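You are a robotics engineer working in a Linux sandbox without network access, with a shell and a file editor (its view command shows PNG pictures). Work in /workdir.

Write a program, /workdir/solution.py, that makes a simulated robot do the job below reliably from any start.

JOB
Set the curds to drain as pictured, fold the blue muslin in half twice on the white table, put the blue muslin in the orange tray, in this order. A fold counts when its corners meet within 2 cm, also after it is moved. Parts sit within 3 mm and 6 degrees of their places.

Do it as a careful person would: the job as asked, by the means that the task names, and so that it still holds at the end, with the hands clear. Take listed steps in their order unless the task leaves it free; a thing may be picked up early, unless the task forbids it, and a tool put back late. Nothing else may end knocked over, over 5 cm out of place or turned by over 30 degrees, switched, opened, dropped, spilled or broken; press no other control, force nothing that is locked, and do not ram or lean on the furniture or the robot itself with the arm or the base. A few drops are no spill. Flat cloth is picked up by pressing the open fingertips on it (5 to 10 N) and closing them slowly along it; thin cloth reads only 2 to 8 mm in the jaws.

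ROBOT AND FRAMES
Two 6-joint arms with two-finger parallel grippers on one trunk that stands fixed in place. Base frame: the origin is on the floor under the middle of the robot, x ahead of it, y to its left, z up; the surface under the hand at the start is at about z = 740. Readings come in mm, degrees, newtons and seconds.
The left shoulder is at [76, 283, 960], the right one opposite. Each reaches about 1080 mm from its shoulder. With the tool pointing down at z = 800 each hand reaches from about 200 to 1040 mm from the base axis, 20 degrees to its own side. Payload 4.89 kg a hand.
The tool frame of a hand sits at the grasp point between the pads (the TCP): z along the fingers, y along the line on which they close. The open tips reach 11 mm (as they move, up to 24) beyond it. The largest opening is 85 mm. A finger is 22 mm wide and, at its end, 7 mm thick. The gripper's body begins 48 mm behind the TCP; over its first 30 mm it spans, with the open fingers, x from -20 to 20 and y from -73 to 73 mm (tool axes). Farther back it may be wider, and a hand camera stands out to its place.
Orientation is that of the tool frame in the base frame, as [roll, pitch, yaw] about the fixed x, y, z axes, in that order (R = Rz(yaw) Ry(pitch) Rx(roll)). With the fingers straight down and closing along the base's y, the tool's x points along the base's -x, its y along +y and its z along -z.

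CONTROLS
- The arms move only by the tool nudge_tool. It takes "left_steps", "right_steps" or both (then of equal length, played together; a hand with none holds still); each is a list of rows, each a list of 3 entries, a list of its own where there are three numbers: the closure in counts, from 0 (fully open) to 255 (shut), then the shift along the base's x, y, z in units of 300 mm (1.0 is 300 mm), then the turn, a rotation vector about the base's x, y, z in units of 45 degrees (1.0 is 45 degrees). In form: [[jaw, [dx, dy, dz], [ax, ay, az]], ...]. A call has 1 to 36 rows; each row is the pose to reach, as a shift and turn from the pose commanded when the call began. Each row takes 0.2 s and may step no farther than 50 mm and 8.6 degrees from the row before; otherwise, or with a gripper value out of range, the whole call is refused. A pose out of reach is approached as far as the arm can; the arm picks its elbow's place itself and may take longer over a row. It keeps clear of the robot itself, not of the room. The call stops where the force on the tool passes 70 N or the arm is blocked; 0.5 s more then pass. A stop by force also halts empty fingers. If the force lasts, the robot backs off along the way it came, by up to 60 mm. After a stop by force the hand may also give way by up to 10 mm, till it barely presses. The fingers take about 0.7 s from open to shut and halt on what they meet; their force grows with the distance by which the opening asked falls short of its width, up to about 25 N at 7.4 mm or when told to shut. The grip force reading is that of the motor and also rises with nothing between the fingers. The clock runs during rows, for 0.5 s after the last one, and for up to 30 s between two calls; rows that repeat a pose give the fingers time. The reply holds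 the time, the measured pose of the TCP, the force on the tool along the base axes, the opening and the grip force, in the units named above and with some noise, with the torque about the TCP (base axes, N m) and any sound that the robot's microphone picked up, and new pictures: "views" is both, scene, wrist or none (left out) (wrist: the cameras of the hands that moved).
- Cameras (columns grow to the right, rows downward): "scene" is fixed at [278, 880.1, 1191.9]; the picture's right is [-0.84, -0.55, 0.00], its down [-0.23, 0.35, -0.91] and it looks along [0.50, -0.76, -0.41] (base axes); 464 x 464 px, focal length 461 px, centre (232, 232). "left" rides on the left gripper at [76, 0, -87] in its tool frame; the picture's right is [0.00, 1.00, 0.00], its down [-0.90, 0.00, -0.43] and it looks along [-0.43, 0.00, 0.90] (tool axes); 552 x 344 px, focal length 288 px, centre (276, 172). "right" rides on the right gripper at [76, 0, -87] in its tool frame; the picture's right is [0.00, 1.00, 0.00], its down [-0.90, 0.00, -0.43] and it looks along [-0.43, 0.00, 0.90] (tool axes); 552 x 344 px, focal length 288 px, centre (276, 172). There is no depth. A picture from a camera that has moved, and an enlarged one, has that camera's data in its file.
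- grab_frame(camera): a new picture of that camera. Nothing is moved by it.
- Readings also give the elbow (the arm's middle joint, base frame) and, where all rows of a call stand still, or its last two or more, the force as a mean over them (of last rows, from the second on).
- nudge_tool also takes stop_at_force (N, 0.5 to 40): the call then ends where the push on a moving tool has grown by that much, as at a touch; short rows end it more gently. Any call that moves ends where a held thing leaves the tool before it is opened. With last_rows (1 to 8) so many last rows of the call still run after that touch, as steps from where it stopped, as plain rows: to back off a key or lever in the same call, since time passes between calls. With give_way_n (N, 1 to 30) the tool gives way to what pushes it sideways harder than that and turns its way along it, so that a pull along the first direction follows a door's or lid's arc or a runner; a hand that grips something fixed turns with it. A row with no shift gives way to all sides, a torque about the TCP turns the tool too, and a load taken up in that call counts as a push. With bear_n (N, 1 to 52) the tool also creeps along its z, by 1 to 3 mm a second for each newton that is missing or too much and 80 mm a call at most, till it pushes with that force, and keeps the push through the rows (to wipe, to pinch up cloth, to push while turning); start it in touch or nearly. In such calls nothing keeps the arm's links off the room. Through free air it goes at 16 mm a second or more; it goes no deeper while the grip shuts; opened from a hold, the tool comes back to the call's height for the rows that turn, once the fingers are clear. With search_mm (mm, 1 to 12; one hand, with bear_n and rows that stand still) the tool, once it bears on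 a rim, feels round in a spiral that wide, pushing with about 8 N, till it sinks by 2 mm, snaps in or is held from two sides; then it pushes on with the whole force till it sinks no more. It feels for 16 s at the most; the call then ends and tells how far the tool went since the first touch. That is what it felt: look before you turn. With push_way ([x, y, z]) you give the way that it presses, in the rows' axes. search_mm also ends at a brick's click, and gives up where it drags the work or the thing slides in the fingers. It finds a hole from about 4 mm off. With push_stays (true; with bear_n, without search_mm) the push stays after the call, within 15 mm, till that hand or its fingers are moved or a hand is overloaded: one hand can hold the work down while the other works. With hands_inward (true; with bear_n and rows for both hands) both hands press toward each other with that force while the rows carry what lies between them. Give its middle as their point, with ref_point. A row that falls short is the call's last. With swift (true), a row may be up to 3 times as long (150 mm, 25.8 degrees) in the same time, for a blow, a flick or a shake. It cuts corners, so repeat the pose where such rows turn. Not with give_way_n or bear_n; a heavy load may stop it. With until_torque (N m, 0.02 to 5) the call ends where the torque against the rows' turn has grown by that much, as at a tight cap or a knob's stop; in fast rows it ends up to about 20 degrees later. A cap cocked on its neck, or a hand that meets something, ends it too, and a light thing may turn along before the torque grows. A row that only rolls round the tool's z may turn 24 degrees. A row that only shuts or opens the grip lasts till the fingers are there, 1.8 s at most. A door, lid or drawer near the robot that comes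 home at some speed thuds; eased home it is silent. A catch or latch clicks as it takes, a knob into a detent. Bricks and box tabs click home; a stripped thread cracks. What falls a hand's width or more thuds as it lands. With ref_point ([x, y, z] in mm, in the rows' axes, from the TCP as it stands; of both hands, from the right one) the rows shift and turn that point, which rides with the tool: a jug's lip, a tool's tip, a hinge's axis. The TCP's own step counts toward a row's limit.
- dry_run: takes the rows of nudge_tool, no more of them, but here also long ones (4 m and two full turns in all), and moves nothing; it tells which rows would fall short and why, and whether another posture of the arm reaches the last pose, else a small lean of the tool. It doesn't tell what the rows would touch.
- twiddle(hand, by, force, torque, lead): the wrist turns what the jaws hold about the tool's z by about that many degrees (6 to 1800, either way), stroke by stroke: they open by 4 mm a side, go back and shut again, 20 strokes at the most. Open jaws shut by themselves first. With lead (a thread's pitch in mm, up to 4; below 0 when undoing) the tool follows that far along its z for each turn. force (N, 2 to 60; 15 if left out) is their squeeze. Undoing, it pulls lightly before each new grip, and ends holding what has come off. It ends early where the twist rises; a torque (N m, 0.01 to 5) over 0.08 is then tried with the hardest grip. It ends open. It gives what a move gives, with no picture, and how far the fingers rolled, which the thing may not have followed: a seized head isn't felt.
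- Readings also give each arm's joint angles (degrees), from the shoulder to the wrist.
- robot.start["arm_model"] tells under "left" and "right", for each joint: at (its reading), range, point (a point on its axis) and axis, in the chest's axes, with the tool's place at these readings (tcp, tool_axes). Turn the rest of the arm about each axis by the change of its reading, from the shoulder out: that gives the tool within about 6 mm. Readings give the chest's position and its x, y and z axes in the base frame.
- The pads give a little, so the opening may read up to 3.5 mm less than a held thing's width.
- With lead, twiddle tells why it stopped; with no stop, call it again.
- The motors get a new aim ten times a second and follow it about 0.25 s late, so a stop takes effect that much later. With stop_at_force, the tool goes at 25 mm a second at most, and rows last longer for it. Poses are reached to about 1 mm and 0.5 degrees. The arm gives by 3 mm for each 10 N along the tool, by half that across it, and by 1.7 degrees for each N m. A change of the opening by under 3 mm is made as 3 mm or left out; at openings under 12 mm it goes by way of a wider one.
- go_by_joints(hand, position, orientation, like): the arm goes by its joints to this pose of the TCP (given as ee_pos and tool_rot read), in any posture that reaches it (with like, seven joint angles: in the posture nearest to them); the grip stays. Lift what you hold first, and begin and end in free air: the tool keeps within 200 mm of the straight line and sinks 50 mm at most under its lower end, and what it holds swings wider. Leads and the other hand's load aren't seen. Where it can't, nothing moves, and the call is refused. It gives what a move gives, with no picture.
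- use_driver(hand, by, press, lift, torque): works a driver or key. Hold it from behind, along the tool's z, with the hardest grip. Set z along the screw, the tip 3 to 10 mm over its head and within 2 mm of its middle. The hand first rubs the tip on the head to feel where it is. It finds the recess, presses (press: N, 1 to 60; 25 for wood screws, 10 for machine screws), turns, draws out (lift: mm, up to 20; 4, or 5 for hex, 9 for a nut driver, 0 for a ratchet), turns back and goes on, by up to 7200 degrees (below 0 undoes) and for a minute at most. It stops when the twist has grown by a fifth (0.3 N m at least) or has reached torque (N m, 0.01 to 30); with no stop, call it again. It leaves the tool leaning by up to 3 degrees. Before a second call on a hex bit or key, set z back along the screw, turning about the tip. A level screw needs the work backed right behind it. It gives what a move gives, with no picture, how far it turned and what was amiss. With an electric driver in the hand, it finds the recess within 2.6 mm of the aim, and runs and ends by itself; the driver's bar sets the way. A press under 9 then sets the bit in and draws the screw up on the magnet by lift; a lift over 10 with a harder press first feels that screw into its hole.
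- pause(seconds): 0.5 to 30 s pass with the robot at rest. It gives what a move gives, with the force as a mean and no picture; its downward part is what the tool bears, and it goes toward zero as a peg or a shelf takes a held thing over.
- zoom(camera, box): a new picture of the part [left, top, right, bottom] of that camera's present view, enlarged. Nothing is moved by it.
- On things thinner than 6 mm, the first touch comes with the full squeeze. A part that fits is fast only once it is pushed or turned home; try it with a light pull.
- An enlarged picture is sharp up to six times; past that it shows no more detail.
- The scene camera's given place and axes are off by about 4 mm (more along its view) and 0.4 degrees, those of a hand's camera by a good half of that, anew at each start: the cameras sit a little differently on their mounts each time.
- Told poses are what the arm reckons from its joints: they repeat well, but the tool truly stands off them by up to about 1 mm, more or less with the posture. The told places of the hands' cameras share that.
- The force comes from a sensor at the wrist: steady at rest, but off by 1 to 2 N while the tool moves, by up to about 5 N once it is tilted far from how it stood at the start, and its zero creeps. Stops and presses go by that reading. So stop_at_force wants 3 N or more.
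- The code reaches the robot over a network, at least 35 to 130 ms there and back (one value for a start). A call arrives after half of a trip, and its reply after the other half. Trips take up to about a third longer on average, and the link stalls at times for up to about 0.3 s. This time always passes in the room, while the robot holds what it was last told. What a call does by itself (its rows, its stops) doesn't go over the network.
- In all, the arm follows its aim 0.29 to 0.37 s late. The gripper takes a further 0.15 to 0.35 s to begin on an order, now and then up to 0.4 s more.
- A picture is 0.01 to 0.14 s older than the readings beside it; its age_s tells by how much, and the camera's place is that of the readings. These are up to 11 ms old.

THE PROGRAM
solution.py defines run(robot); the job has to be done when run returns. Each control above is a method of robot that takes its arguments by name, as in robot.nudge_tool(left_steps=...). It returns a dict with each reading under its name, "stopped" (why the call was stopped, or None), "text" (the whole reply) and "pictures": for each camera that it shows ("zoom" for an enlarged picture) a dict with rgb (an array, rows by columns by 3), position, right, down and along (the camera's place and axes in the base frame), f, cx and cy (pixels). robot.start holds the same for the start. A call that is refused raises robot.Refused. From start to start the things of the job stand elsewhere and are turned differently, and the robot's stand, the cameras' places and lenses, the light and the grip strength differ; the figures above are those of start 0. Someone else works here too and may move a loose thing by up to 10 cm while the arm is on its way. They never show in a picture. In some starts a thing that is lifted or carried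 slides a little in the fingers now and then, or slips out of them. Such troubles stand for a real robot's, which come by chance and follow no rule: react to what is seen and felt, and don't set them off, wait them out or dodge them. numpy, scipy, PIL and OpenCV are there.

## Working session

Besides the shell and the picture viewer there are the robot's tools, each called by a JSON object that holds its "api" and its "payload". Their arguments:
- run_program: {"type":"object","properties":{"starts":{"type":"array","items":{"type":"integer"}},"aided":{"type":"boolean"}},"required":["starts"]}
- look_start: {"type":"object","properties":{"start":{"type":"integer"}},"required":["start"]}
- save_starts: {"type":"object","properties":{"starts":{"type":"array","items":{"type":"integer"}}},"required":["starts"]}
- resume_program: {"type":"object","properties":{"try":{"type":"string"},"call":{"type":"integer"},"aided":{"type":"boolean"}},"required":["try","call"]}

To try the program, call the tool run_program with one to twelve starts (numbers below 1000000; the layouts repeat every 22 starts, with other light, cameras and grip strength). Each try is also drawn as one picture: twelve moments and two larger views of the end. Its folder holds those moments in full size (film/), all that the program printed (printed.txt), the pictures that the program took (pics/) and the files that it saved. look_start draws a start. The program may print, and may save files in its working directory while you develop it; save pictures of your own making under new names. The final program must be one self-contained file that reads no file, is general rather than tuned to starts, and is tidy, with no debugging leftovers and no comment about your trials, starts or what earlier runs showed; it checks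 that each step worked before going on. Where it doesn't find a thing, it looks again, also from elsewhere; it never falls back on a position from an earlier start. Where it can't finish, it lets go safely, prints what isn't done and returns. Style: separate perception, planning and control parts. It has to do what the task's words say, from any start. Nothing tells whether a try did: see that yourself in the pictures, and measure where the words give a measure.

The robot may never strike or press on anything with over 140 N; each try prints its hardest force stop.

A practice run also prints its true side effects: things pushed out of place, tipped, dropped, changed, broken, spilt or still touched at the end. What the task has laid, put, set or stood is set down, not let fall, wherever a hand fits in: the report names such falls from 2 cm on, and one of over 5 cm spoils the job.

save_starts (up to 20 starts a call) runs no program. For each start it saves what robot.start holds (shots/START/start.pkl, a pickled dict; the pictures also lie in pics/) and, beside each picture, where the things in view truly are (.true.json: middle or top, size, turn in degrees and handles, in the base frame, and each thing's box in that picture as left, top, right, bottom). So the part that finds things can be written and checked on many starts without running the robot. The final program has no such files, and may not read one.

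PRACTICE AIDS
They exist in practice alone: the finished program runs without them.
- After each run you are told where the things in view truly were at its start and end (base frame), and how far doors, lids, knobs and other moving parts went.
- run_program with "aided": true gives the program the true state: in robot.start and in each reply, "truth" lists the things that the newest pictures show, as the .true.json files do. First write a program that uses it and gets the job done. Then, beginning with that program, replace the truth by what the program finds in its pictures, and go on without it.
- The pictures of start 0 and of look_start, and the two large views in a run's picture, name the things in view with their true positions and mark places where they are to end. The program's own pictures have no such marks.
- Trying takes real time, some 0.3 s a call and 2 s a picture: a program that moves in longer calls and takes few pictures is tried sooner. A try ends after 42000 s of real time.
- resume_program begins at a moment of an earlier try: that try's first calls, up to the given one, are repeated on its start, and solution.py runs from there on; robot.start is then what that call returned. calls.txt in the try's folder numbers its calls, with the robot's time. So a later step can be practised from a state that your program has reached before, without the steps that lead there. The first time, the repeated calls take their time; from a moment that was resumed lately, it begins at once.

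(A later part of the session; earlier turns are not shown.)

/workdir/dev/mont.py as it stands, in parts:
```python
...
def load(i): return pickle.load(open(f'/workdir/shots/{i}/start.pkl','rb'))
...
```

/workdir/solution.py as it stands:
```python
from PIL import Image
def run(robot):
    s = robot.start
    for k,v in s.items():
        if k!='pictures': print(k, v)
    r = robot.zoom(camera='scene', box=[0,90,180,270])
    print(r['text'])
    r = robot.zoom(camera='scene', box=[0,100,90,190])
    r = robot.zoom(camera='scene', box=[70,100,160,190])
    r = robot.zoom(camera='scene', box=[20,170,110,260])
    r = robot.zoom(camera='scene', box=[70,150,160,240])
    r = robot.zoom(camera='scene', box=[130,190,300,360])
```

View /workdir/dev/m1.png

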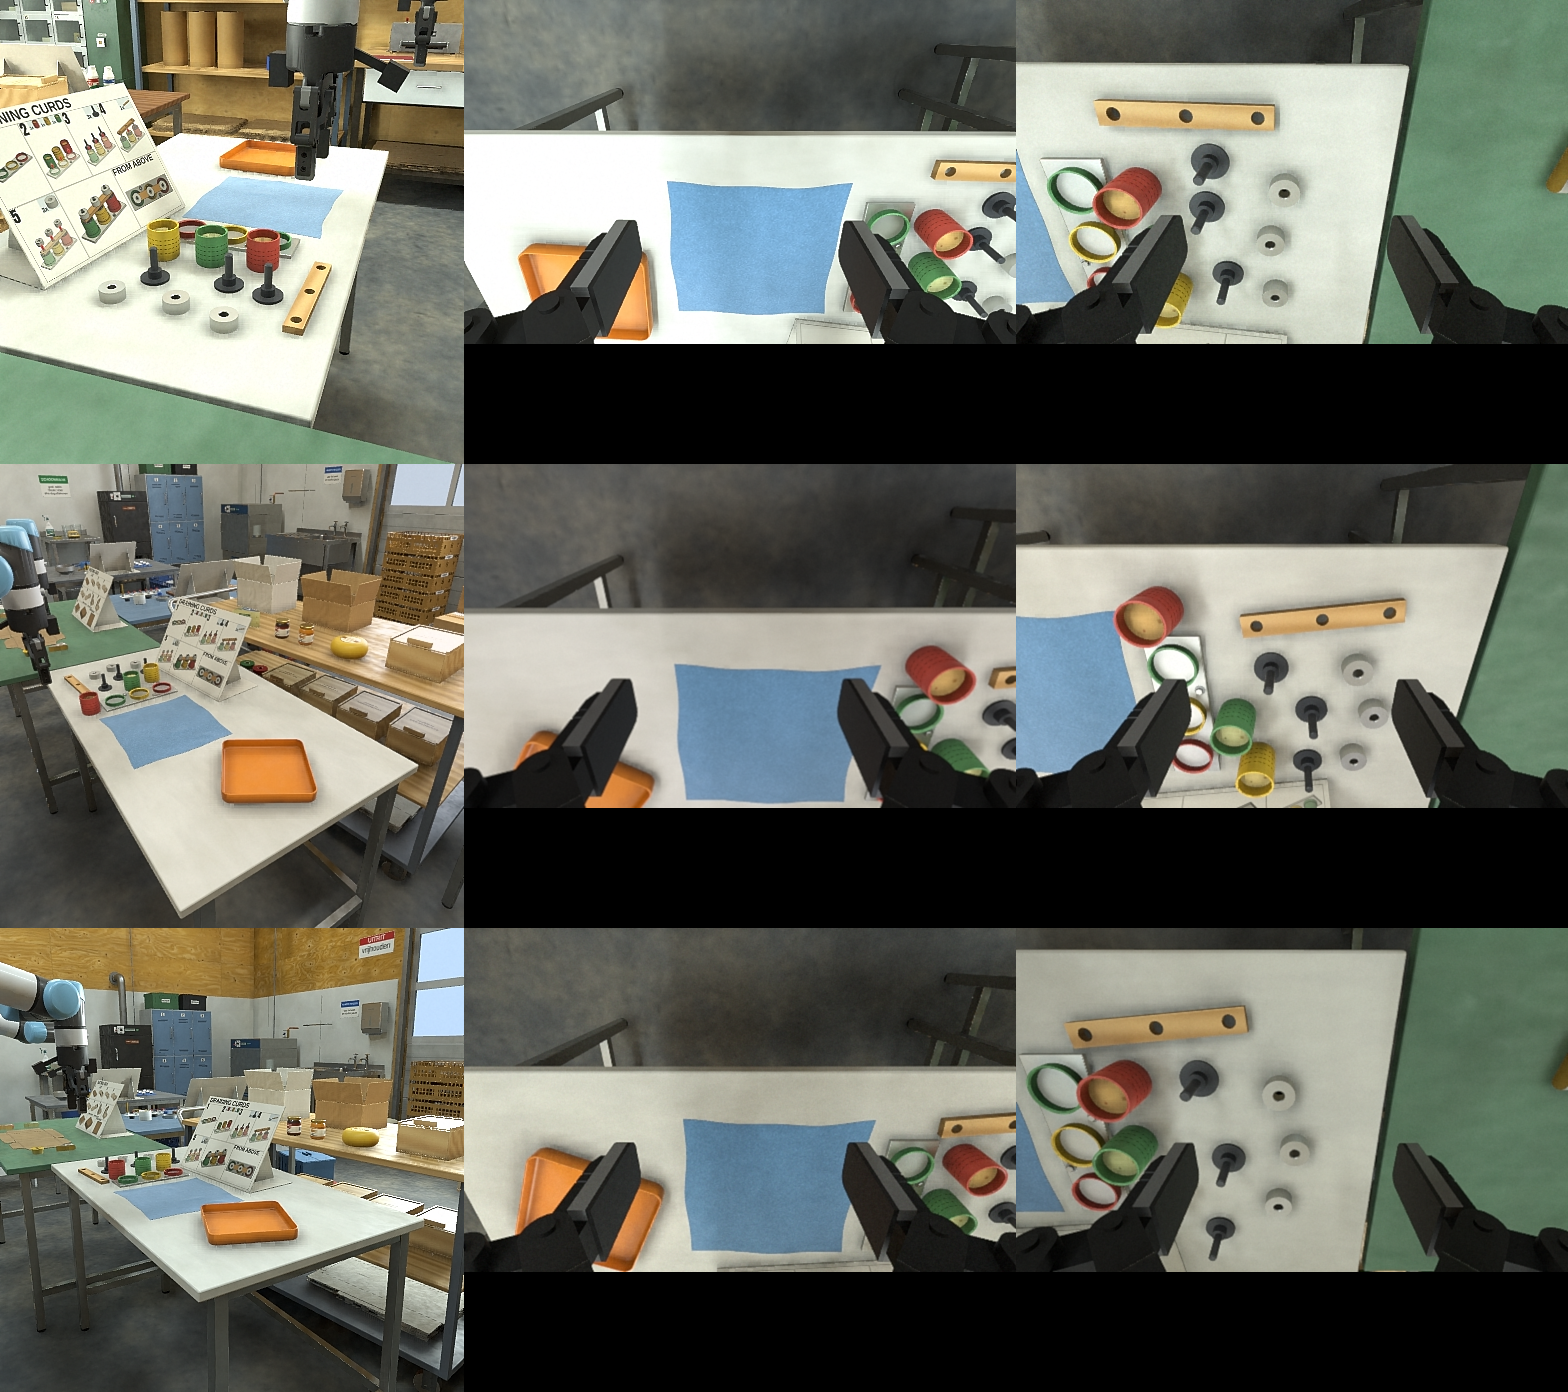

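View /workdir/dev/m2.png

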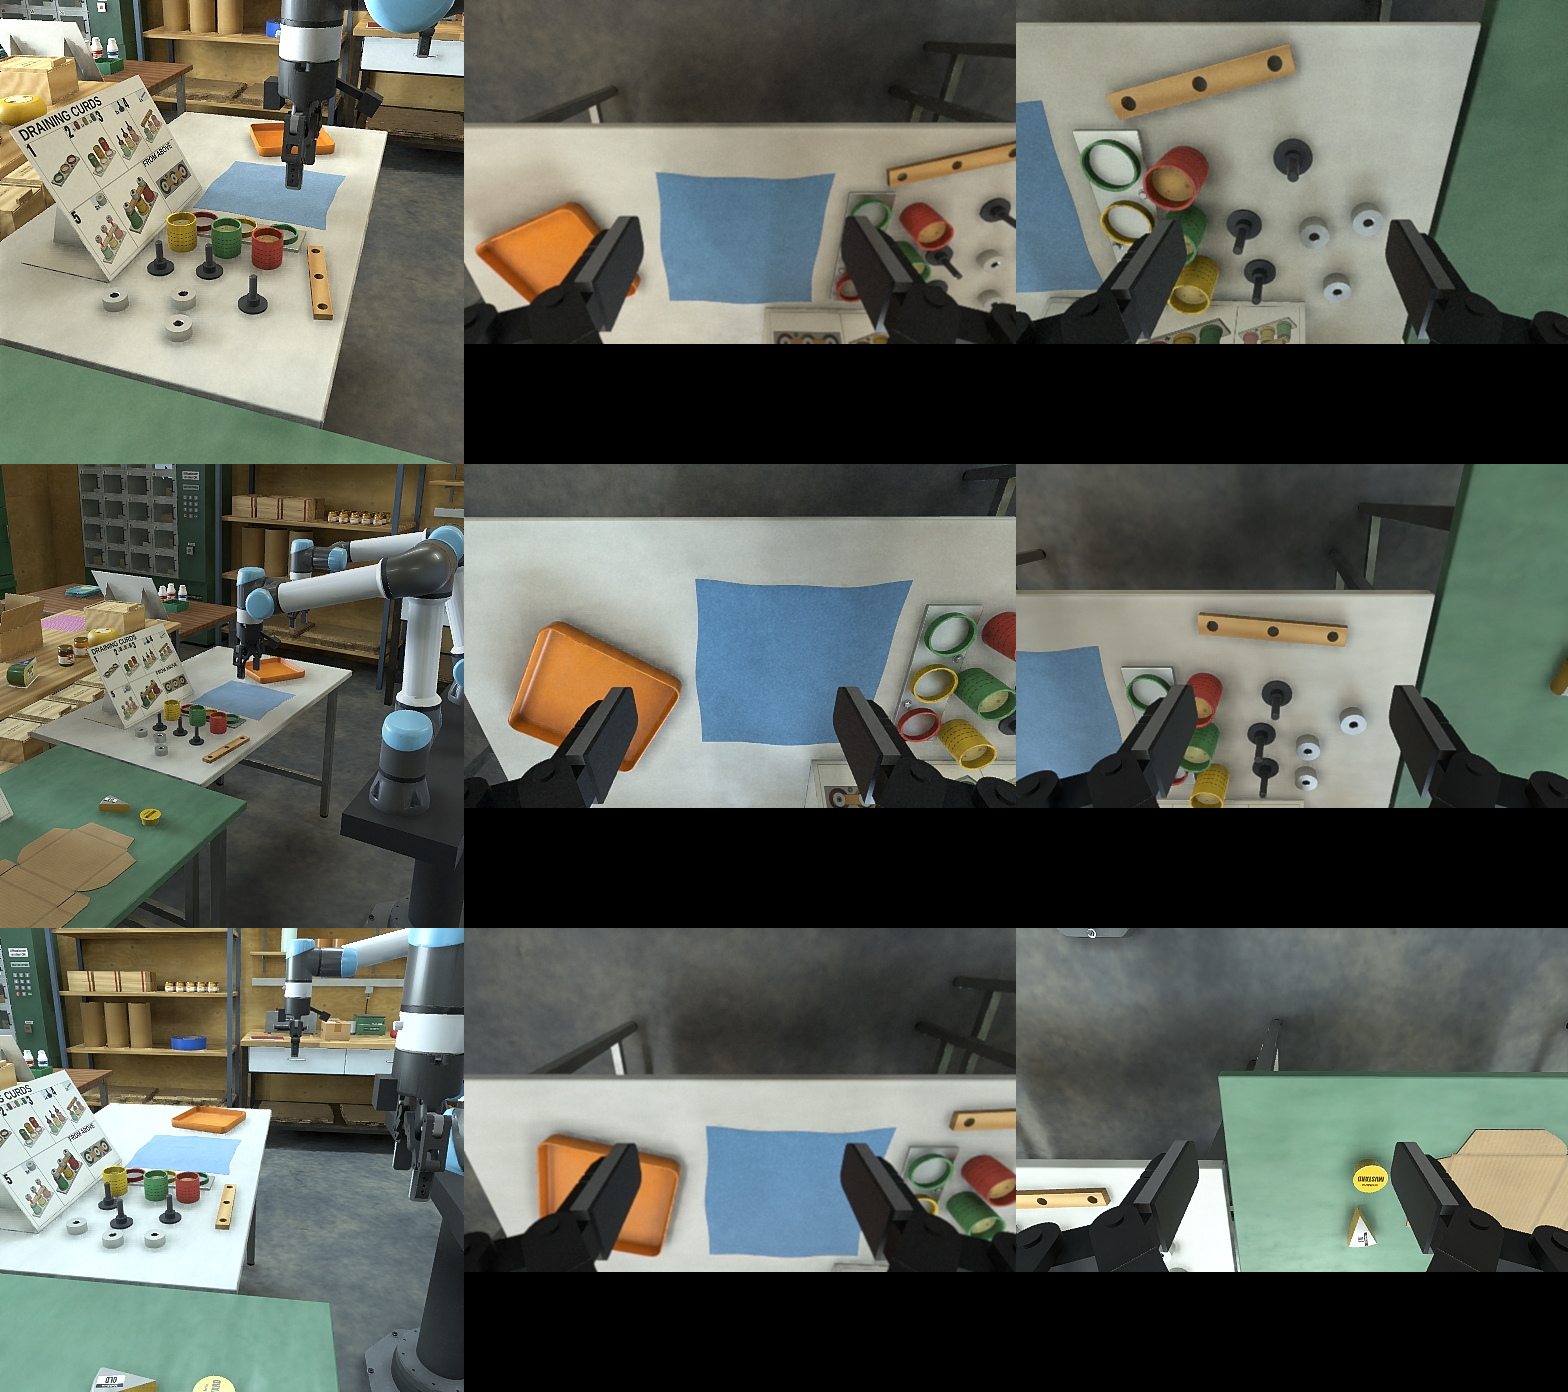

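```bash
cd /workdir; cat > dev/lib0.py <<'EOF'
import math, pickle
import numpy as np
from scipy.spatial.transform import Rotation as Rot
DOWN = np.diag([-1.0, 1.0, -1.0])
def tool_rot(yaw=0.0, lean=0.0):
    return (Rot.from_euler('z', yaw, degrees=True) * Rot.from_euler('y', -lean, degrees=True)).as_matrix() @ DOWN
class Ctl:
    def __init__(s, robot):
        s.robot = robot; s.r = robot.start; s.jaw = {h: int(np.clip(round((85-s.r[h+'_grip_width'])*3),0,255)) for h in ('left','right')}
    def pose(s, h):
        return np.array(s.r[h+'_ee_pos'], float), Rot.from_euler('xyz', s.r[h+'_tool_rot'], degrees=True).as_matrix()
    def rows(s, h, way, step=40.0, n=None):
        p0, R0 = s.pose(h); out = []; pa, Ra = p0, R0
        for k,w in enumerate(way):
            pb = np.array(w[0], float) if w[0] is not None else pa; Rb = w[1] if len(w)>1 and w[1] is not None else Ra
            rv = Rot.from_matrix(Rb @ Ra.T).as_rotvec()
            m = n[k] if n else max(1, math.ceil(np.linalg.norm(pb-pa)/step), math.ceil(np.degrees(np.linalg.norm(rv))/7.5))
            ja = s.jaw[h]; jb = w[2] if len(w)>2 and w[2] is not None else ja
            for i in range(1, m+1):
                t = i/m
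                R = Rot.from_rotvec(rv*t).as_matrix() @ Ra
                out.append([int(round(ja+(jb-ja)*t)), ((pa+(pb-pa)*t-p0)/300).tolist(), (Rot.from_matrix(R@R0.T).as_rotvec(degrees=True)/45).tolist()])
            s.jaw[h]=jb
            pa, Ra = pb, Rb
        return out
    def go(s, h, *way, step=40.0, n=None, hold=0, **kw):
        rows = s.rows(h, way, step, n); rows += [rows[-1]]*hold
        s.r = s.robot.nudge_tool(**{h+'_steps': rows}, **kw)
        s.say(h); return s.r
    def go2(s, L, R, n, hold=0, **kw):
        a = s.rows('left', L, n=n); b = s.rows('right', R, n=n)
        s.r = s.robot.nudge_tool(left_steps=a+[a[-1]]*hold, right_steps=b+[b[-1]]*hold, **kw)
        s.say('left'); s.say('right'); return s.r
    def say(s,h):
        r=s.r
        print(r['time'], h, r[h+'_ee_pos'], r[h+'_tool_rot'], 'F', r[h+'_force'], 'w', r[h+'_grip_width'], r[h+'_grasp_force'], r['stopped'] or '', r.get('sound',''))
    def grip(s, h, jaw, n=3, **kw):
        s.jaw[h]=jaw
        s.r = s.robot.nudge_tool(**{h+'_steps': [[jaw,[0,0,0],[0,0,0]]]*n}, **kw); s.say(h); return s.r
def project(pic, P):
    d = np.asarray(P, float) - np.asarray(pic['position'])
    z = d @ np.asarray(pic['along'])
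    return np.stack([pic['cx'] + pic['f']*(d@np.asarray(pic['right']))/z, pic['cy'] + pic['f']*(d@np.asarray(pic['down']))/z], -1)
def truth(r, name):
    return [t for t in r['truth'] if t['name']==name]
EOF
cat > dev/e1.py <<'EOF'
def run(robot):
    c = Ctl(robot)
    def zoomat(pic, P, w):
        u,v = project(pic,P); h=w*344/552
        u=np.clip(u,w/2,552-w/2); v=np.clip(v,h/2,344-h/2)
        r=robot.zoom(camera='left', box=[int(u-w/2),int(v-h/2),int(u+w/2),int(v+h/2)]); print(r['text'], {k:v for k,v in r['pictures']['zoom'].items() if k!='rgb'}, r['pictures']['zoom']['rgb'].shape, list(r.keys()))
    r=c.go('left', ([850,100,950], tool_rot(0,0)), views='wrist'); print(r['text']); print(r.keys())
    pic=r['pictures']['left']
    zoomat(pic,[760,95,750],130); zoomat(pic,[850,95,750],130); zoomat(pic,[930,95,750],130); zoomat(pic,[851,190,780],160)
    r=c.go('left', ([860,320,900], tool_rot(0,0)), views='wrist')
    pic=r['pictures']['left']
    zoomat(pic,[787,323,765],180); zoomat(pic,[888,331,765],150); zoomat(pic,[865,404,755],130)
    r=c.go('left', ([750,297,900], tool_rot(0,0)), views='wrist')
    r=c.go('left', ([780,170,980], tool_rot(0,30)), views='both')
    pic=r['pictures']['left']
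    zoomat(pic,[1080,170,850],300);
    zoomat(pic,[1050,170,800],120);
    zoomat(pic,[1050,50,800],120);
    for tgt,lean in [([1021,283,790],0),([1021,283,790],15),([930,90,850],0)]:
        rows=c.rows('left',[(tgt,tool_rot(0,lean))])
        r=robot.dry_run(left_steps=rows); print(r)
    for j in [50,100,150,200,230,255,0]:
        c.grip('left',j)
EOF
cat dev/lib0.py dev/e1.py > solution.py
```

```text
(no output)
```

{"api": "run_program", "payload": {"starts": [0]}}

```text
start 0: the program ran to its end; ended at 23 s after 24 calls; force stops 0; side effects: none; picture: runs/004_start0/film.png
truly, at the start (base frame, mm): green curd mould middle [851.0, 190.0, 770.0], turned -96.0 degrees; stemmed follower middle [787.0, 323.0, 770.0], turned -85.0 degrees; ring weight middle [772.0, 421.0, 750.0], turned -90.0 degrees; yellow curd mould middle [937.0, 199.0, 770.0], turned -91.0 degrees; stemmed follower middle [772.0, 215.0, 770.0], turned -78.0 degrees; ring weight middle [865.0, 404.0, 750.0], turned -60.0 degrees; red curd mould middle [652.0, 107.0, 770.0], turned -90.0 degrees; stemmed follower middle [888.0, 331.0, 770.0], turned -89.0 degrees; ring weight middle [954.0, 401.0, 750.0], turned -82.0 degrees; pressing bar middle [679.0, 297.0, 746.0], turned -73.0 degrees; blue muslin middle [836.0, -121.0, 740.0], its own corners [[681.0, 38.0, 741.0], [678.0, -265.0, 741.0], [982.0, -273.0, 741.0], [984.0, 29.0, 742.0]], 100% lying open; white table top [950.0, -70.0, 740.0], turned -90.0 degrees; cloth tray top [800.0, -436.0, 744.0], turned -72.0 degrees; orange tray middle [800.0, -436.0, 755.0], turned -72.0 degrees
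truly, at the end (base frame, mm): green curd mould middle [851.0, 190.0, 770.0], turned -96.0 degrees; stemmed follower middle [787.0, 323.0, 770.0], turned -85.0 degrees; ring weight middle [772.0, 421.0, 750.0], turned -90.0 degrees; yellow curd mould middle [937.0, 199.0, 770.0], turned -91.0 degrees; stemmed follower middle [772.0, 215.0, 770.0], turned -78.0 degrees; ring weight middle [865.0, 404.0, 750.0], turned -60.0 degrees; red curd mould middle [652.0, 107.0, 770.0], turned -90.0 degrees; stemmed follower middle [888.0, 331.0, 770.0], turned -89.0 degrees; ring weight middle [954.0, 401.0, 750.0], turned -82.0 degrees; pressing bar middle [679.0, 297.0, 746.0], turned -73.0 degrees; blue muslin middle [836.0, -121.0, 740.0], its own corners [[681.0, 38.0, 741.0], [678.0, -265.0, 741.0], [982.0, -273.0, 741.0], [984.0, 29.0, 742.0]], 100% lying open; white table top [950.0, -70.0, 740.0], turned -90.0 degrees; cloth tray top [800.0, -436.0, 744.0], turned -72.0 degrees; leaflet middle [1096.0, 175.0, 873.0], turned -92.0 degrees; orange tray middle [800.0, -436.0, 755.0], turned -72.0 degrees
tion': array([ 670.7,  169.2, 1018.8]), 'right': array([-0.0021,  1.    , -0.0011]), 'down': array([0.5699, 0.002 , 0.8218]), 'along': array([ 0.8218,  0.0012, -0.5699]), 'f': 1318.6, 'cx': 280.6, 'cy': 64.2, 'age_s': 0.101} (344, 552, 3) ['stopped', 'text', '4.59 times; it has an f, cx and cy of its own', 'pictures']
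4.59 times; it has an f, cx and cy of its own {'position': array([ 670.8,  169.4, 1018.7]), 'right': array([-0.0021,  1.    , -0.0012]), 'down': array([0.5699, 0.0021, 0.8217]), 'along': array([ 0.8217,  0.0011, -0.5699]), 'f': 1318.6, 'cx': 642.9, 'cy': 64.2, 'age_s': 0.094} (344, 552, 3) ['stopped', 'text', '4.59 times; it has an f, cx and cy of its own', 'pictures']
{'stopped': None, 'text': 'left hand would fall short: row 8, 9 (row 8: joint 3 at its end (1 is at the shoulder); short by 8.0 mm and 1.0 degrees; no clear posture reaches the last pose from here; it does with the tool turned by [0.0, -30.0, 0.0] degrees about the base axes)', 'left hand would fall short': 'row 8, 9 (row 8: joint 3 at its end (1 is at the shoulder); short by 8.0 mm and 1.0 degrees; no clear posture reaches the last pose from here; it does with the tool turned by [0.0, -30.0, 0.0] degrees about the base axes)', 'pictures': {}}
{'stopped': None, 'text': 'every row is in reach', 'every row is in reach': '', 'pictures': {}}
{'stopped': None, 'text': 'left hand would fall short: row 6 (row 6: joint 3 at its end (1 is at the shoulder); short by 10.0 mm and 1.0 degrees; no clear posture reaches the last pose from here; it does with the tool turned by [0.0, -30.0, 0.0] degrees about the base axes)', 'left hand would fall short': 'row 6 (row 6: joint 3 at its end (1 is at the shoulder); short by 10.0 mm and 1.0 degrees; no clear posture reaches the last pose from here; it does with the tool turned by [0.0, -30.0, 0.0] degrees about the base axes)', 'pictures': {}}
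12.1 left [779.8, 169.4, 980.5] [-179.9, 29.8, -179.8] F [-1.4, -0.2, -1.4] w 68.4 0.1  
13.9 left [779.8, 169.4, 980.5] [-179.9, 29.8, -179.8] F [-1.0, 0.2, -1.3] w 52.4 0.1  
15.6 left [779.8, 169.4, 980.5] [-179.9, 29.8, -179.8] F [-1.2, 0.2, -1.3] w 35.2 0.1  
17.2 left [779.8, 169.4, 980.5] [-179.9, 29.8, -179.8] F [-1.4, 0.3, -1.5] w 18.5 0.0  
18.9 left [779.8, 169.4, 980.5] [-179.9, 29.8, -179.8] F [-1.4, 0.0, -1.6] w 8.4 0.1  
20.5 left [779.8, 169.4, 980.5] [-179.9, 29.8, -179.8] F [-1.5, 0.2, -1.2] w 0.0 20.4  
22.6 left [779.8, 169.4, 980.5] [-179.9, 29.8, -179.8] F [-1.4, 0.3, -1.3] w 85.1 0.1
```

```bash
cd /workdir; d=$(ls -d runs/* | tail -1); echo $d; cut -c1-700 $d/printed.txt; ls $d/pics/*.png
```

```text
runs/004_start0
3.3 left [850.5, 100.6, 950.2] [180.0, 0.0, 180.0] F [-0.6, 0.0, 0.5] w 85.1 0.1  
time: 3.3
left_ee_pos: [850.5, 100.6, 950.2]
left_tool_rot: [180.0, 0.0, 180.0]
left_force: [-0.6, 0.0, 0.5]
left_ft_torque: [-0.02, -0.08, 0.01]
left_grip_width: 85.1
left_grasp_force: 0.1
left_joint angles: [12.9, 55.5, 0.0, 35.8, 91.2, 90.0, 13.0]
left_elbow: [399.9, 334.9, 1201.0]
right_ee_pos: [621.3, -262.7, 1053.4]
right_tool_rot: [-180.0, 0.0, -180.0]
right_force: [0.0, 0.1, -0.4]
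right_ft_torque: [-0.01, 0.0, 0.0]
right_grip_width: 85.1
right_grasp_force: 0.0
right_joint angles: [2.4, 11.4, 0.0, 90.6, 102.0, 90.0, 2.3]
right_elbow: [142.9, -410.0, 1377.0]
left joints allow a turn about the tool's z of: [180.0, -160.0]
chest position: [-0.0, 0.0, 959.9]
chest axes: [[1.0, 0.0, 0.0001], [0.0, 1.0, 0.0], [-0.0001, 0.0, 1.0]]
dict_keys(['stopped', 'text', 'time', 'left_ee_pos', 'left_tool_rot', 'left_force', 'left_ft_torque', 'left_grip_width', 'left_grasp_force', 'left_joint angles', 'left_elbow', 'right_ee_pos', 'right_tool_rot', 'right_force', 'right_ft_torque', 'right_grip_width', 'right_grasp_force', 'right_joint angles', 'right_elbow', "left joints allow a turn about the tool's z of", 'chest position', 'chest axes', 'pictures'])
4.25 times; it has an f, cx and cy of its own {'position': array([ 774.7,  100.9, 1038. ]), 'right': array([-3.e-04,  1.e+00, -3.e-04]), 'down': array([9.033e-01, 4.000e-04, 4.290e-01]), 'along': array([ 4.290e-01, -3.000e-04, -9.033e-01]), 'f': 1220.7, 'cx': 305.7, 'cy': 730.3, 'age_s': 0.099} (344, 552, 3) ['stopped', 'text', '4.25 times; it has an f, cx and cy of its own', 'pictures']
4.25 times; it has an f, cx and cy of its own {'position': array([ 774.8,  100.9, 1037.9]), 'right': array([-3.e-04,  1.e+00, -3.e-04]), 'down': array([9.033e-01, 4.000e-04, 4.290e-01]), 'along': array([ 4.290e-01, -3.000e-04, -9.033e-01]), 'f': 1220.7, 'cx': 301.5, 'cy': 407.7, 'age_s': 0.103} (344, 552, 3) ['stopped', 'text', '4.25 times; it has an f, cx and cy of its own', 'pictures']
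4.25 times; it has an f, cx and cy of its own {'position': array([ 774.8,  100.9, 1037.9]), 'right': array([-3.e-04,  1.e+00, -3.e-04]), 'down': array([9.034e-01, 4.000e-04, 4.290e-01]), 'along': array([ 4.290e-01, -2.000e-04, -9.034e-01]), 'f': 1220.7, 'cx': 301.5, 'cy': 110.4, 'age_s': 0.096} (344, 552, 3) ['stopped', 'text', '4.25 times; it has an f, cx and cy of its own', 'pictures']
3.44 times; it has an f, cx and cy of its own {'position': array([ 774.8,  100.9, 1037.9]), 'right': array([-3.e-04,  1.e+00, -3.e-04]), 'down': array([9.033e-01, 4.000e-04, 4.290e-01]), 'along': array([ 4.290e-01, -2.000e-04, -9.033e-01]), 'f': 989.0, 'cx': -54.2, 'cy': 330.2, 'age_s': 0.089} (344, 552, 3) ['stopped', 'text', '3.44 times; it has an f, cx and cy of its own', 'pictures']
6.2 left [859.9, 318.3, 899.6] [180.0, 0.0, 180.0] F [-0.6, 0.6, 0.4] w 85.1 0.0  
3.07 times; it has an f, cx and cy of its own {'position': array([783.8, 318.3, 986.9]), 'right': array([ 1.e-04,  1.e+00, -1.e-04]), 'down': array([ 9.032e-01, -1.000e-04,  4.291e-01]), 'along': array([ 4.291e-01, -1.000e-04, -9.032e-01]), 'f': 881.6, 'cx': 257.6, 'cy': 527.5, 'age_s': 0.092} (344, 552, 3) ['stopped', 'text', '3.07 times; it has an f, cx and cy of its own', 'pictures']
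3.66 times; it has an f, cx and cy of its own {'position': array([783.8, 318.3, 986.8]), 'right': array([ 1.e-04,  1.e+00, -2.e-04]), 'down': array([ 9.032e-01, -1.000e-04,  4.291e-01]), 'along': array([ 4.291e-01, -2.000e-04, -9.032e-01]), 'f': 1052.1, 'cx': 224.8, 'cy': 179.3, 'age_s': 0.085} (344, 552, 3) ['stopped', 'text', '3.66 times; it has an f, cx and cy of its own', 'pictures']
4.25 times; it has an f, cx and cy of its own {'position': array([783.9, 318.3, 986.8]), 'right': array([ 1.e-04,  1.e+00, -2.e-04]), 'down': array([ 0.9033, -0.    ,  0.4291]), 'along': array([ 4.291e-01, -2.000e-04, -9.033e-01]), 'f': 1220.7, 'cx': -148.6, 'cy': 305.8, 'age_s': 0.098} (344, 552, 3) ['stopped', 'text', '4.25 times; it has an f, cx and cy of its own', 'pictures']
8.6 left [750.1, 298.3, 899.8] [180.0, 0.0, 180.0] F [-0.3, 0.3, 0.0] w 85.1 0.1  
10.1 left [779.9, 169.1, 980.7] [-180.0, 29.8, -179.8] F [-1.1, 0.2, -1.7] w 85.1 0.2  
1.84 times; it has an f, cx and cy of its own {'position': array([ 670.7,  169.1, 1018.9]), 'right': array([-2.4e-03,  1.0e+00, -8.0e-04]), 'down': array([0.5699, 0.002 , 0.8217]), 'along': array([ 0.8217,  0.0015, -0.5699]), 'f': 528.9, 'cx': 277.8, 'cy': 57.0, 'age_s': 0.098} (344, 552, 3) ['stopped', 'text', '1.84 times; it has an f, cx and cy of its own', 'pictures']
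4.59 times; it has an f, cx and cy of its own {'position': array([ 670.7,  169.2, 1018.8]), 'right': array([-0.0021,  1.    , -0.0011]), 'down': array([0.5699, 0.002 , 0.8218]), 'along': array([ 0.8218,  0.0012, -0.5699]), 'f': 1318.6, 'cx': 280.6, 'cy': 64.2, 'age_s': 0.101} (344, 552, 3) ['stopped', 'text', '4.59 times; it has an f, cx and cy of its own', 'pictures']
4.59 times; it has an f, cx and cy of its own {'position': array([ 670.8,  169.4, 1018.7]), 'right': array([-0.0021,  1.    , -0.0012]), 'down': array([0.5699, 0.0021, 0.8217]), 'along': array([ 0.8217,  0.0011, -0.5699]), 'f': 1318.6, 'cx': 642.9, 'cy': 64.2, 'age_s': 0.094} (344, 552, 3) ['stopped', 'text', '4.59 times; it has an f, cx and cy of its own', 'pictures']
{'stopped': None, 'text': 'left hand would fall short: row 8, 9 (row 8: joint 3 at its end (1 is at the shoulder); short by 8.0 mm and 1.0 degrees; no clear posture reaches the last pose from here; it does with the tool turned by [0.0, -30.0, 0.0] degrees about the base axes)', 'left hand would fall short': 'row 8, 9 (row 8: joint 3 at its end (1 is at the shoulder); short by 8.0 mm and 1.0 degrees; no clear posture reaches the last pose from here; it does with the tool turned by [0.0, -30.0, 0.0] degrees about the base axes)', 'pictures': {}}
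{'stopped': None, 'text': 'every row is in reach', 'every row is in reach': '', 'pictures': {}}
{'stopped': None, 'text': 'left hand would fall short: row 6 (row 6: joint 3 at its end (1 is at the shoulder); short by 10.0 mm and 1.0 degrees; no clear posture reaches the last pose from here; it does with the tool turned by [0.0, -30.0, 0.0] degrees about the base axes)', 'left hand would fall short': 'row 6 (row 6: joint 3 at its end (1 is at the shoulder); short by 10.0 mm and 1.0 degrees; no clear posture reaches the last pose from here; it does with the tool turned by [0.0, -30.0, 0.0] degrees about the base axes)', 'pictures': {}}
12.1 left [779.8, 169.4, 980.5] [-179.9, 29.8, -179.8] F [-1.4, -0.2, -1.4] w 68.4 0.1  
13.9 left [779.8, 169.4, 980.5] [-179.9, 29.8, -179.8] F [-1.0, 0.2, -1.3] w 52.4 0.1  
15.6 left [779.8, 169.4, 980.5] [-179.9, 29.8, -179.8] F [-1.2, 0.2, -1.3] w 35.2 0.1  
17.2 left [779.8, 169.4, 980.5] [-179.9, 29.8, -179.8] F [-1.4, 0.3, -1.5] w 18.5 0.0  
18.9 left [779.8, 169.4, 980.5] [-179.9, 29.8, -179.8] F [-1.4, 0.0, -1.6] w 8.4 0.1  
20.5 left [779.8, 169.4, 980.5] [-179.9, 29.8, -179.8] F [-1.5, 0.2, -1.2] w 0.0 20.4  
22.6 left [779.8, 169.4, 980.5] [-179.9, 29.8, -179.8] F [-1.4, 0.3, -1.3] w 85.1 0.1  
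runs/004_start0/pics/000_left.png
runs/004_start0/pics/000_right.png
runs/004_start0/pics/000_scene.png
runs/004_start0/pics/001_left.png
runs/004_start0/pics/002_zoom.png
runs/004_start0/pics/003_zoom.png
runs/004_start0/pics/004_zoom.png
runs/004_start0/pics/005_zoom.png
runs/004_start0/pics/006_left.png
runs/004_start0/pics/008_zoom.png
runs/004_start0/pics/009_zoom.png
runs/004_start0/pics/010_zoom.png
runs/004_start0/pics/011_left.png
runs/004_start0/pics/012_left.png
runs/004_start0/pics/012_scene.png
runs/004_start0/pics/013_zoom.png
runs/004_start0/pics/014_zoom.png
runs/004_start0/pics/015_zoom.png
```

```bash
cd /workdir; cat > dev/grid.py <<'EOF'
import sys
from PIL import Image, ImageDraw
out=sys.argv[1]; cols=int(sys.argv[2]); sc=float(sys.argv[3]); fs=sys.argv[4:]
ims=[Image.open(f).convert('RGB') for f in fs]
ims=[i.resize((int(i.width*sc),int(i.height*sc)),Image.LANCZOS) for i in ims]
w=max(i.width for i in ims); h=max(i.height for i in ims)
W=Image.new('RGB',(w*cols,h*((len(ims)+cols-1)//cols)))
d=ImageDraw.Draw(W)
for n,i in enumerate(ims):
    W.paste(i,(w*(n%cols),h*(n//cols))); d.text((w*(n%cols)+3,h*(n//cols)+3),fs[n].split('/')[-1],fill=(255,0,255))
W.save(out)
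EOF
cd runs/004_start0/pics; python3 ../../../dev/grid.py /workdir/dev/g.png 3 1 001_left.png 002_zoom.png 003_zoom.png 004_zoom.png 005_zoom.png 006_left.png 008_zoom.png 009_zoom.png 010_zoom.png 012_left.png 013_zoom.png 014_zoom.png
```

```text
(no output)
```

View /workdir/dev/g.png

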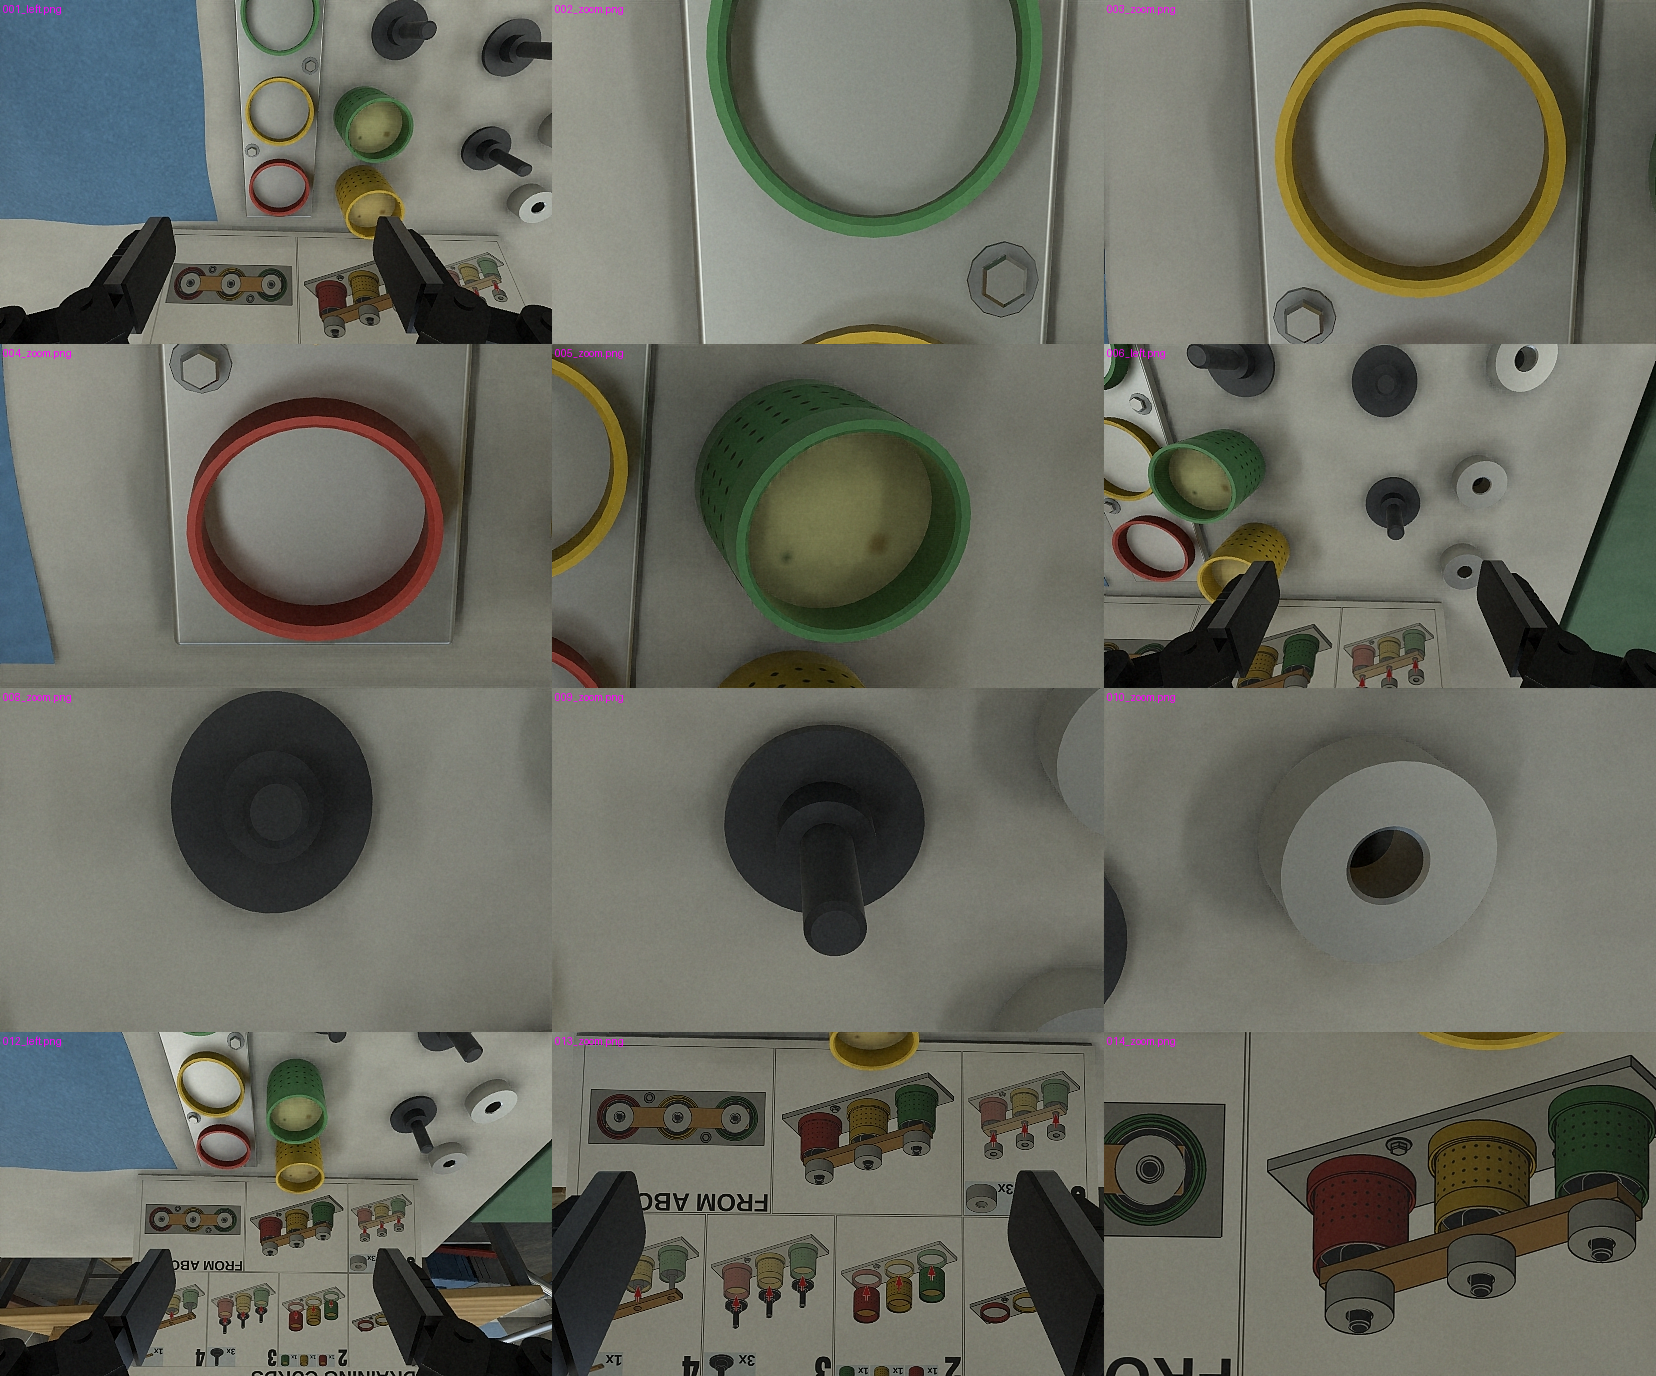

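```bash
cd /workdir; cat > dev/util.py <<'EOF'
import json, numpy as np, cv2, glob
from PIL import Image
def loadpic(fn):
    fn=fn.replace('.png','')
    p=json.load(open(fn+'.json'))
    for k in ('position','right','down','along'): p[k]=np.array(p[k],float)
    p['rgb']=np.array(Image.open(fn+'.png').convert('RGB')); return p
def project(pic, P):
    d = np.asarray(P, float) - np.asarray(pic['position'])
    z = d @ np.asarray(pic['along'])
    return np.stack([pic['cx'] + pic['f']*(d@np.asarray(pic['right']))/z, pic['cy'] + pic['f']*(d@np.asarray(pic['down']))/z], -1)
def back(pic,uv,z):
    uv=np.asarray(uv,float)
    d=pic['along']+((uv[...,0:1]-pic['cx'])*pic['right']+(uv[...,1:2]-pic['cy'])*pic['down'])/pic['f']
    return pic['position']+d*((z-pic['position'][2])/d[...,2:3])
def rect(pic,c,z,half,res):
    n=int(2*half/res); g=(np.arange(n)-(n-1)/2)*res
    X,Y=np.meshgrid(c[0]+g,c[1]+g,indexing='ij')
    uv=project(pic,np.stack([X,Y,np.full_like(X,z)],-1)).astype(np.float32)-0.5
    return cv2.remap(pic['rgb'],uv[...,0],uv[...,1],cv2.INTER_LINEAR)
def lastrun(k=-1): return sorted(glob.glob('/workdir/runs/*'))[k]
EOF
cat > dev/a1.py <<'EOF'
import sys; sys.path.insert(0,'/workdir/dev')
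from util import *
d='/workdir/runs/004_start0/pics/'
out=[]
for f,c,z in [('003_zoom',(838,101),758),('004_zoom',(924,101),758),('005_zoom',(851,190),800),('008_zoom',(787,323),745),('009_zoom',(888,331),745),('010_zoom',(865,404),760)]:
    p=loadpic(d+f); im=rect(p,c,z,45,0.18); im=np.clip(im*1.6,0,255).astype(np.uint8)
    for k in range(-40,41,10):
        q=int(250+k/0.18); cv2.line(im,(q,245),(q,255),(255,0,255),1); cv2.line(im,(245,q),(255,q),(255,0,255),1)
    out.append(im)
Image.fromarray(np.vstack([np.hstack(out[:3]),np.hstack(out[3:])])).save('/workdir/dev/g.png')
p=loadpic(d+'001_left'); print(back(p,[[165,230],[497,235],[247,215],[310,215],[218,221]],740))
EOF
python3 dev/a1.py
```

```text
[[ 997.88700038  -40.03080837  740.        ]
 [1005.50302342  383.82913256  740.        ]
 [ 975.145891     65.02742502  740.        ]
 [ 975.10685154  142.84606982  740.        ]
 [ 984.09218783   28.43176554  740.        ]]
```

View /workdir/dev/g.png

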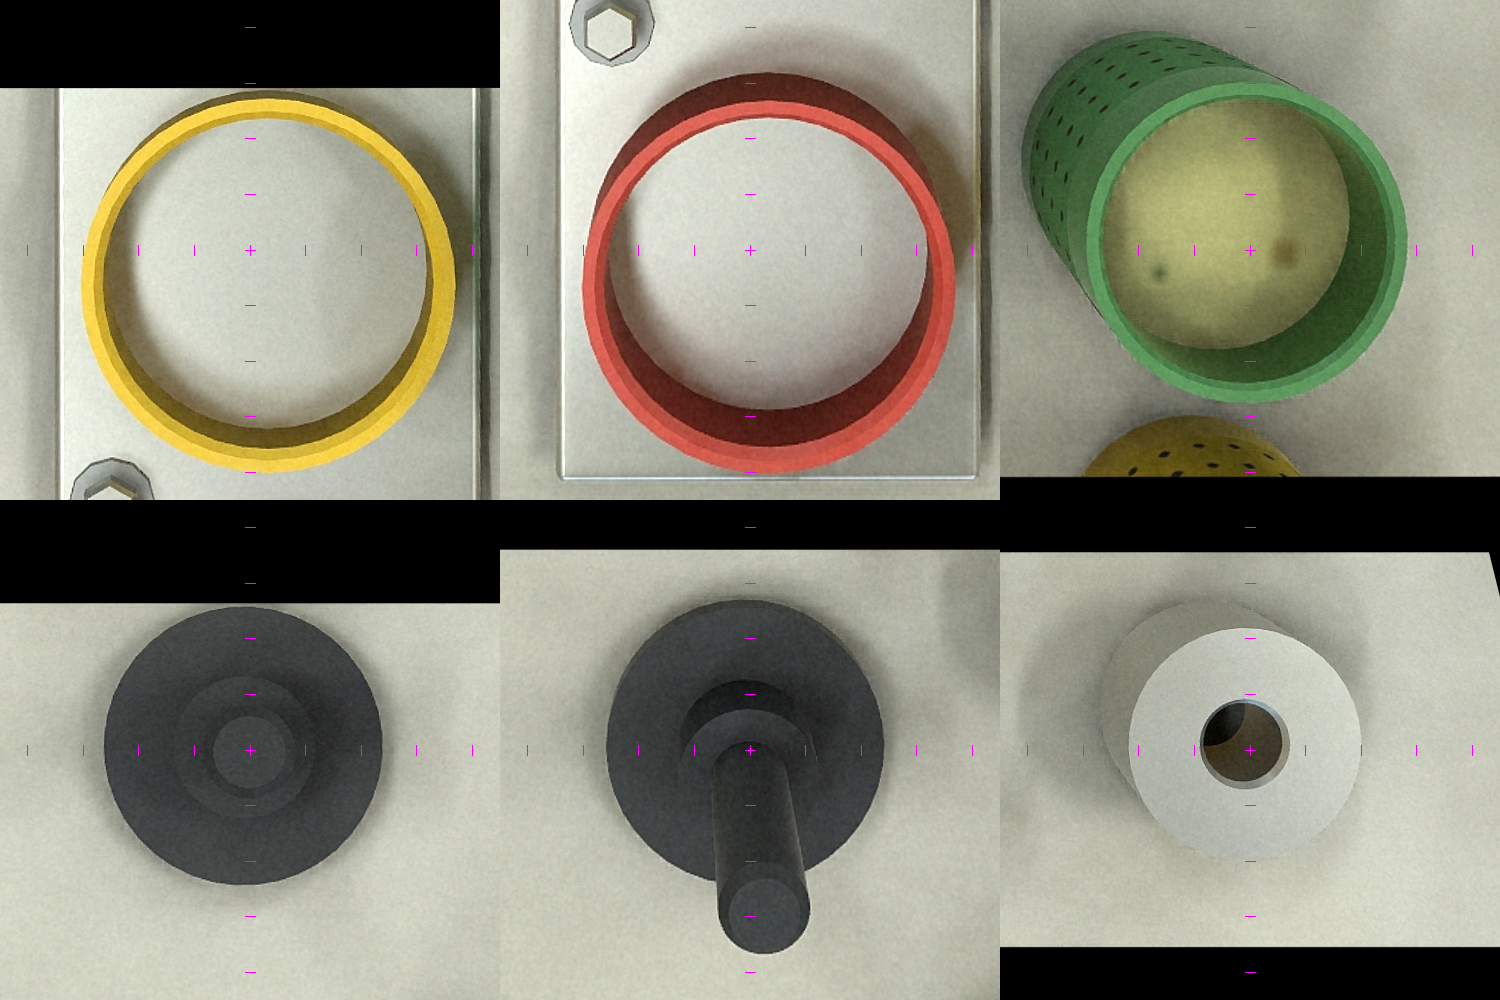

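```bash
cd /workdir; cat >> dev/lib0.py <<'EOF'
def jaw(w): return int(np.clip(round((85.1-w)*3.0),0,255))
def szoom(c, P, half=200):
    pic=c.robot.start['pictures']['scene'] if 'scene' in c.robot.start['pictures'] else c.robot.grab_frame(camera='scene')['pictures']['scene']
    u,v=project(pic,P); w=half*pic['f']/np.linalg.norm(np.array(P)-pic['position']); w=max(w,39)
    u=np.clip(u,w,464-w); v=np.clip(v,w,464-w)
    r=c.robot.zoom(camera='scene', box=[int(u-w),int(v-w),int(u+w),int(v+w)])
    cloth(r); return r
def cloth(r):
    for t in r.get('truth',[]):
        if t['name']=='blue muslin': print('   CLOTH', [[int(x) for x in q] for q in t['own_corners']], t['top_z'], t['lies_open'], {k:v for k,v in t.items() if k not in ('name','centre','corners','own_corners','top_z','lies_open','box')})
EOF
cat > dev/e2.py <<'EOF'
def run(robot):
    c = Ctl(robot)
    L=np.array([984-13,29-25,740.]); R=np.array([982-13,-273+25,740.])
    RL=tool_rot(0,25); RR=tool_rot(0,25)
    W=36
    def tcp(P,Rm,h): return P+[0,0,h]-Rm[:,2]*23
    c.go2([(tcp(L,RL,150)-[60,0,0],RL,jaw(W))],[(tcp(R,RR,150)-[60,0,0],RR,jaw(W))],n=[12])
    c.go2([(tcp(L,RL,15),RL)],[(tcp(R,RR,15),RR)],n=[6],hold=1,views='wrist')
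    c.go('left',(tcp(L,RL,-10),RL),n=[10],stop_at_force=4)
    c.go('right',(tcp(R,RR,-10),RR),n=[10],stop_at_force=4)
    szoom(c,R,100)
    for h in ('right','left'):
        c.go(h,(None,None,255),n=[15],hold=3,bear_n=7,push_way=[0,0,-1],views='wrist'); print(c.r['text'][-300:])
    szoom(c,R,100)
    pl,pr=c.pose('left')[0],c.pose('right')[0]
    c.go2([(pl+[-10,0,40],RL)],[(pr+[-10,0,40],RR)],n=[5],views='wrist')
    szoom(c,R,100)
    def arc(t):
        return np.array([-145*(1-math.cos(t)),0,120*math.sin(t)])
    ts=np.linspace(0.5,math.pi/2,5)
    c.go2([(pl+arc(t),RL) for t in ts],[(pr+arc(t),RR) for t in ts],n=[2]*5,views='wrist')
    szoom(c,[830,-120,780],260)
    ts=np.linspace(math.pi/2,math.pi-0.1,6)[1:]
    c.go2([(pl+arc(t),RL) for t in ts],[(pr+arc(t),RR) for t in ts],n=[2]*5,views='wrist')
    szoom(c,[750,-120,760],220)
    szoom(c,[690,-250,760],100)
    c.go2([(None,None,jaw(30))],[(None,None,jaw(30))],n=[5],hold=2)
    szoom(c,[690,-250,760],100)
    pl,pr=c.pose('left')[0],c.pose('right')[0]
    c.go2([(pl+[-20,0,60],RL),([700,200,950],tool_rot(0,0),0)],[(pr+[-20,0,60],RR),([800,-120,1000],tool_rot(0,0),0)],n=[4,8],views='wrist')
    szoom(c,[750,-120,760],220)
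EOF
cat dev/lib0.py dev/e2.py > solution.py
```

```text
(no output)
```

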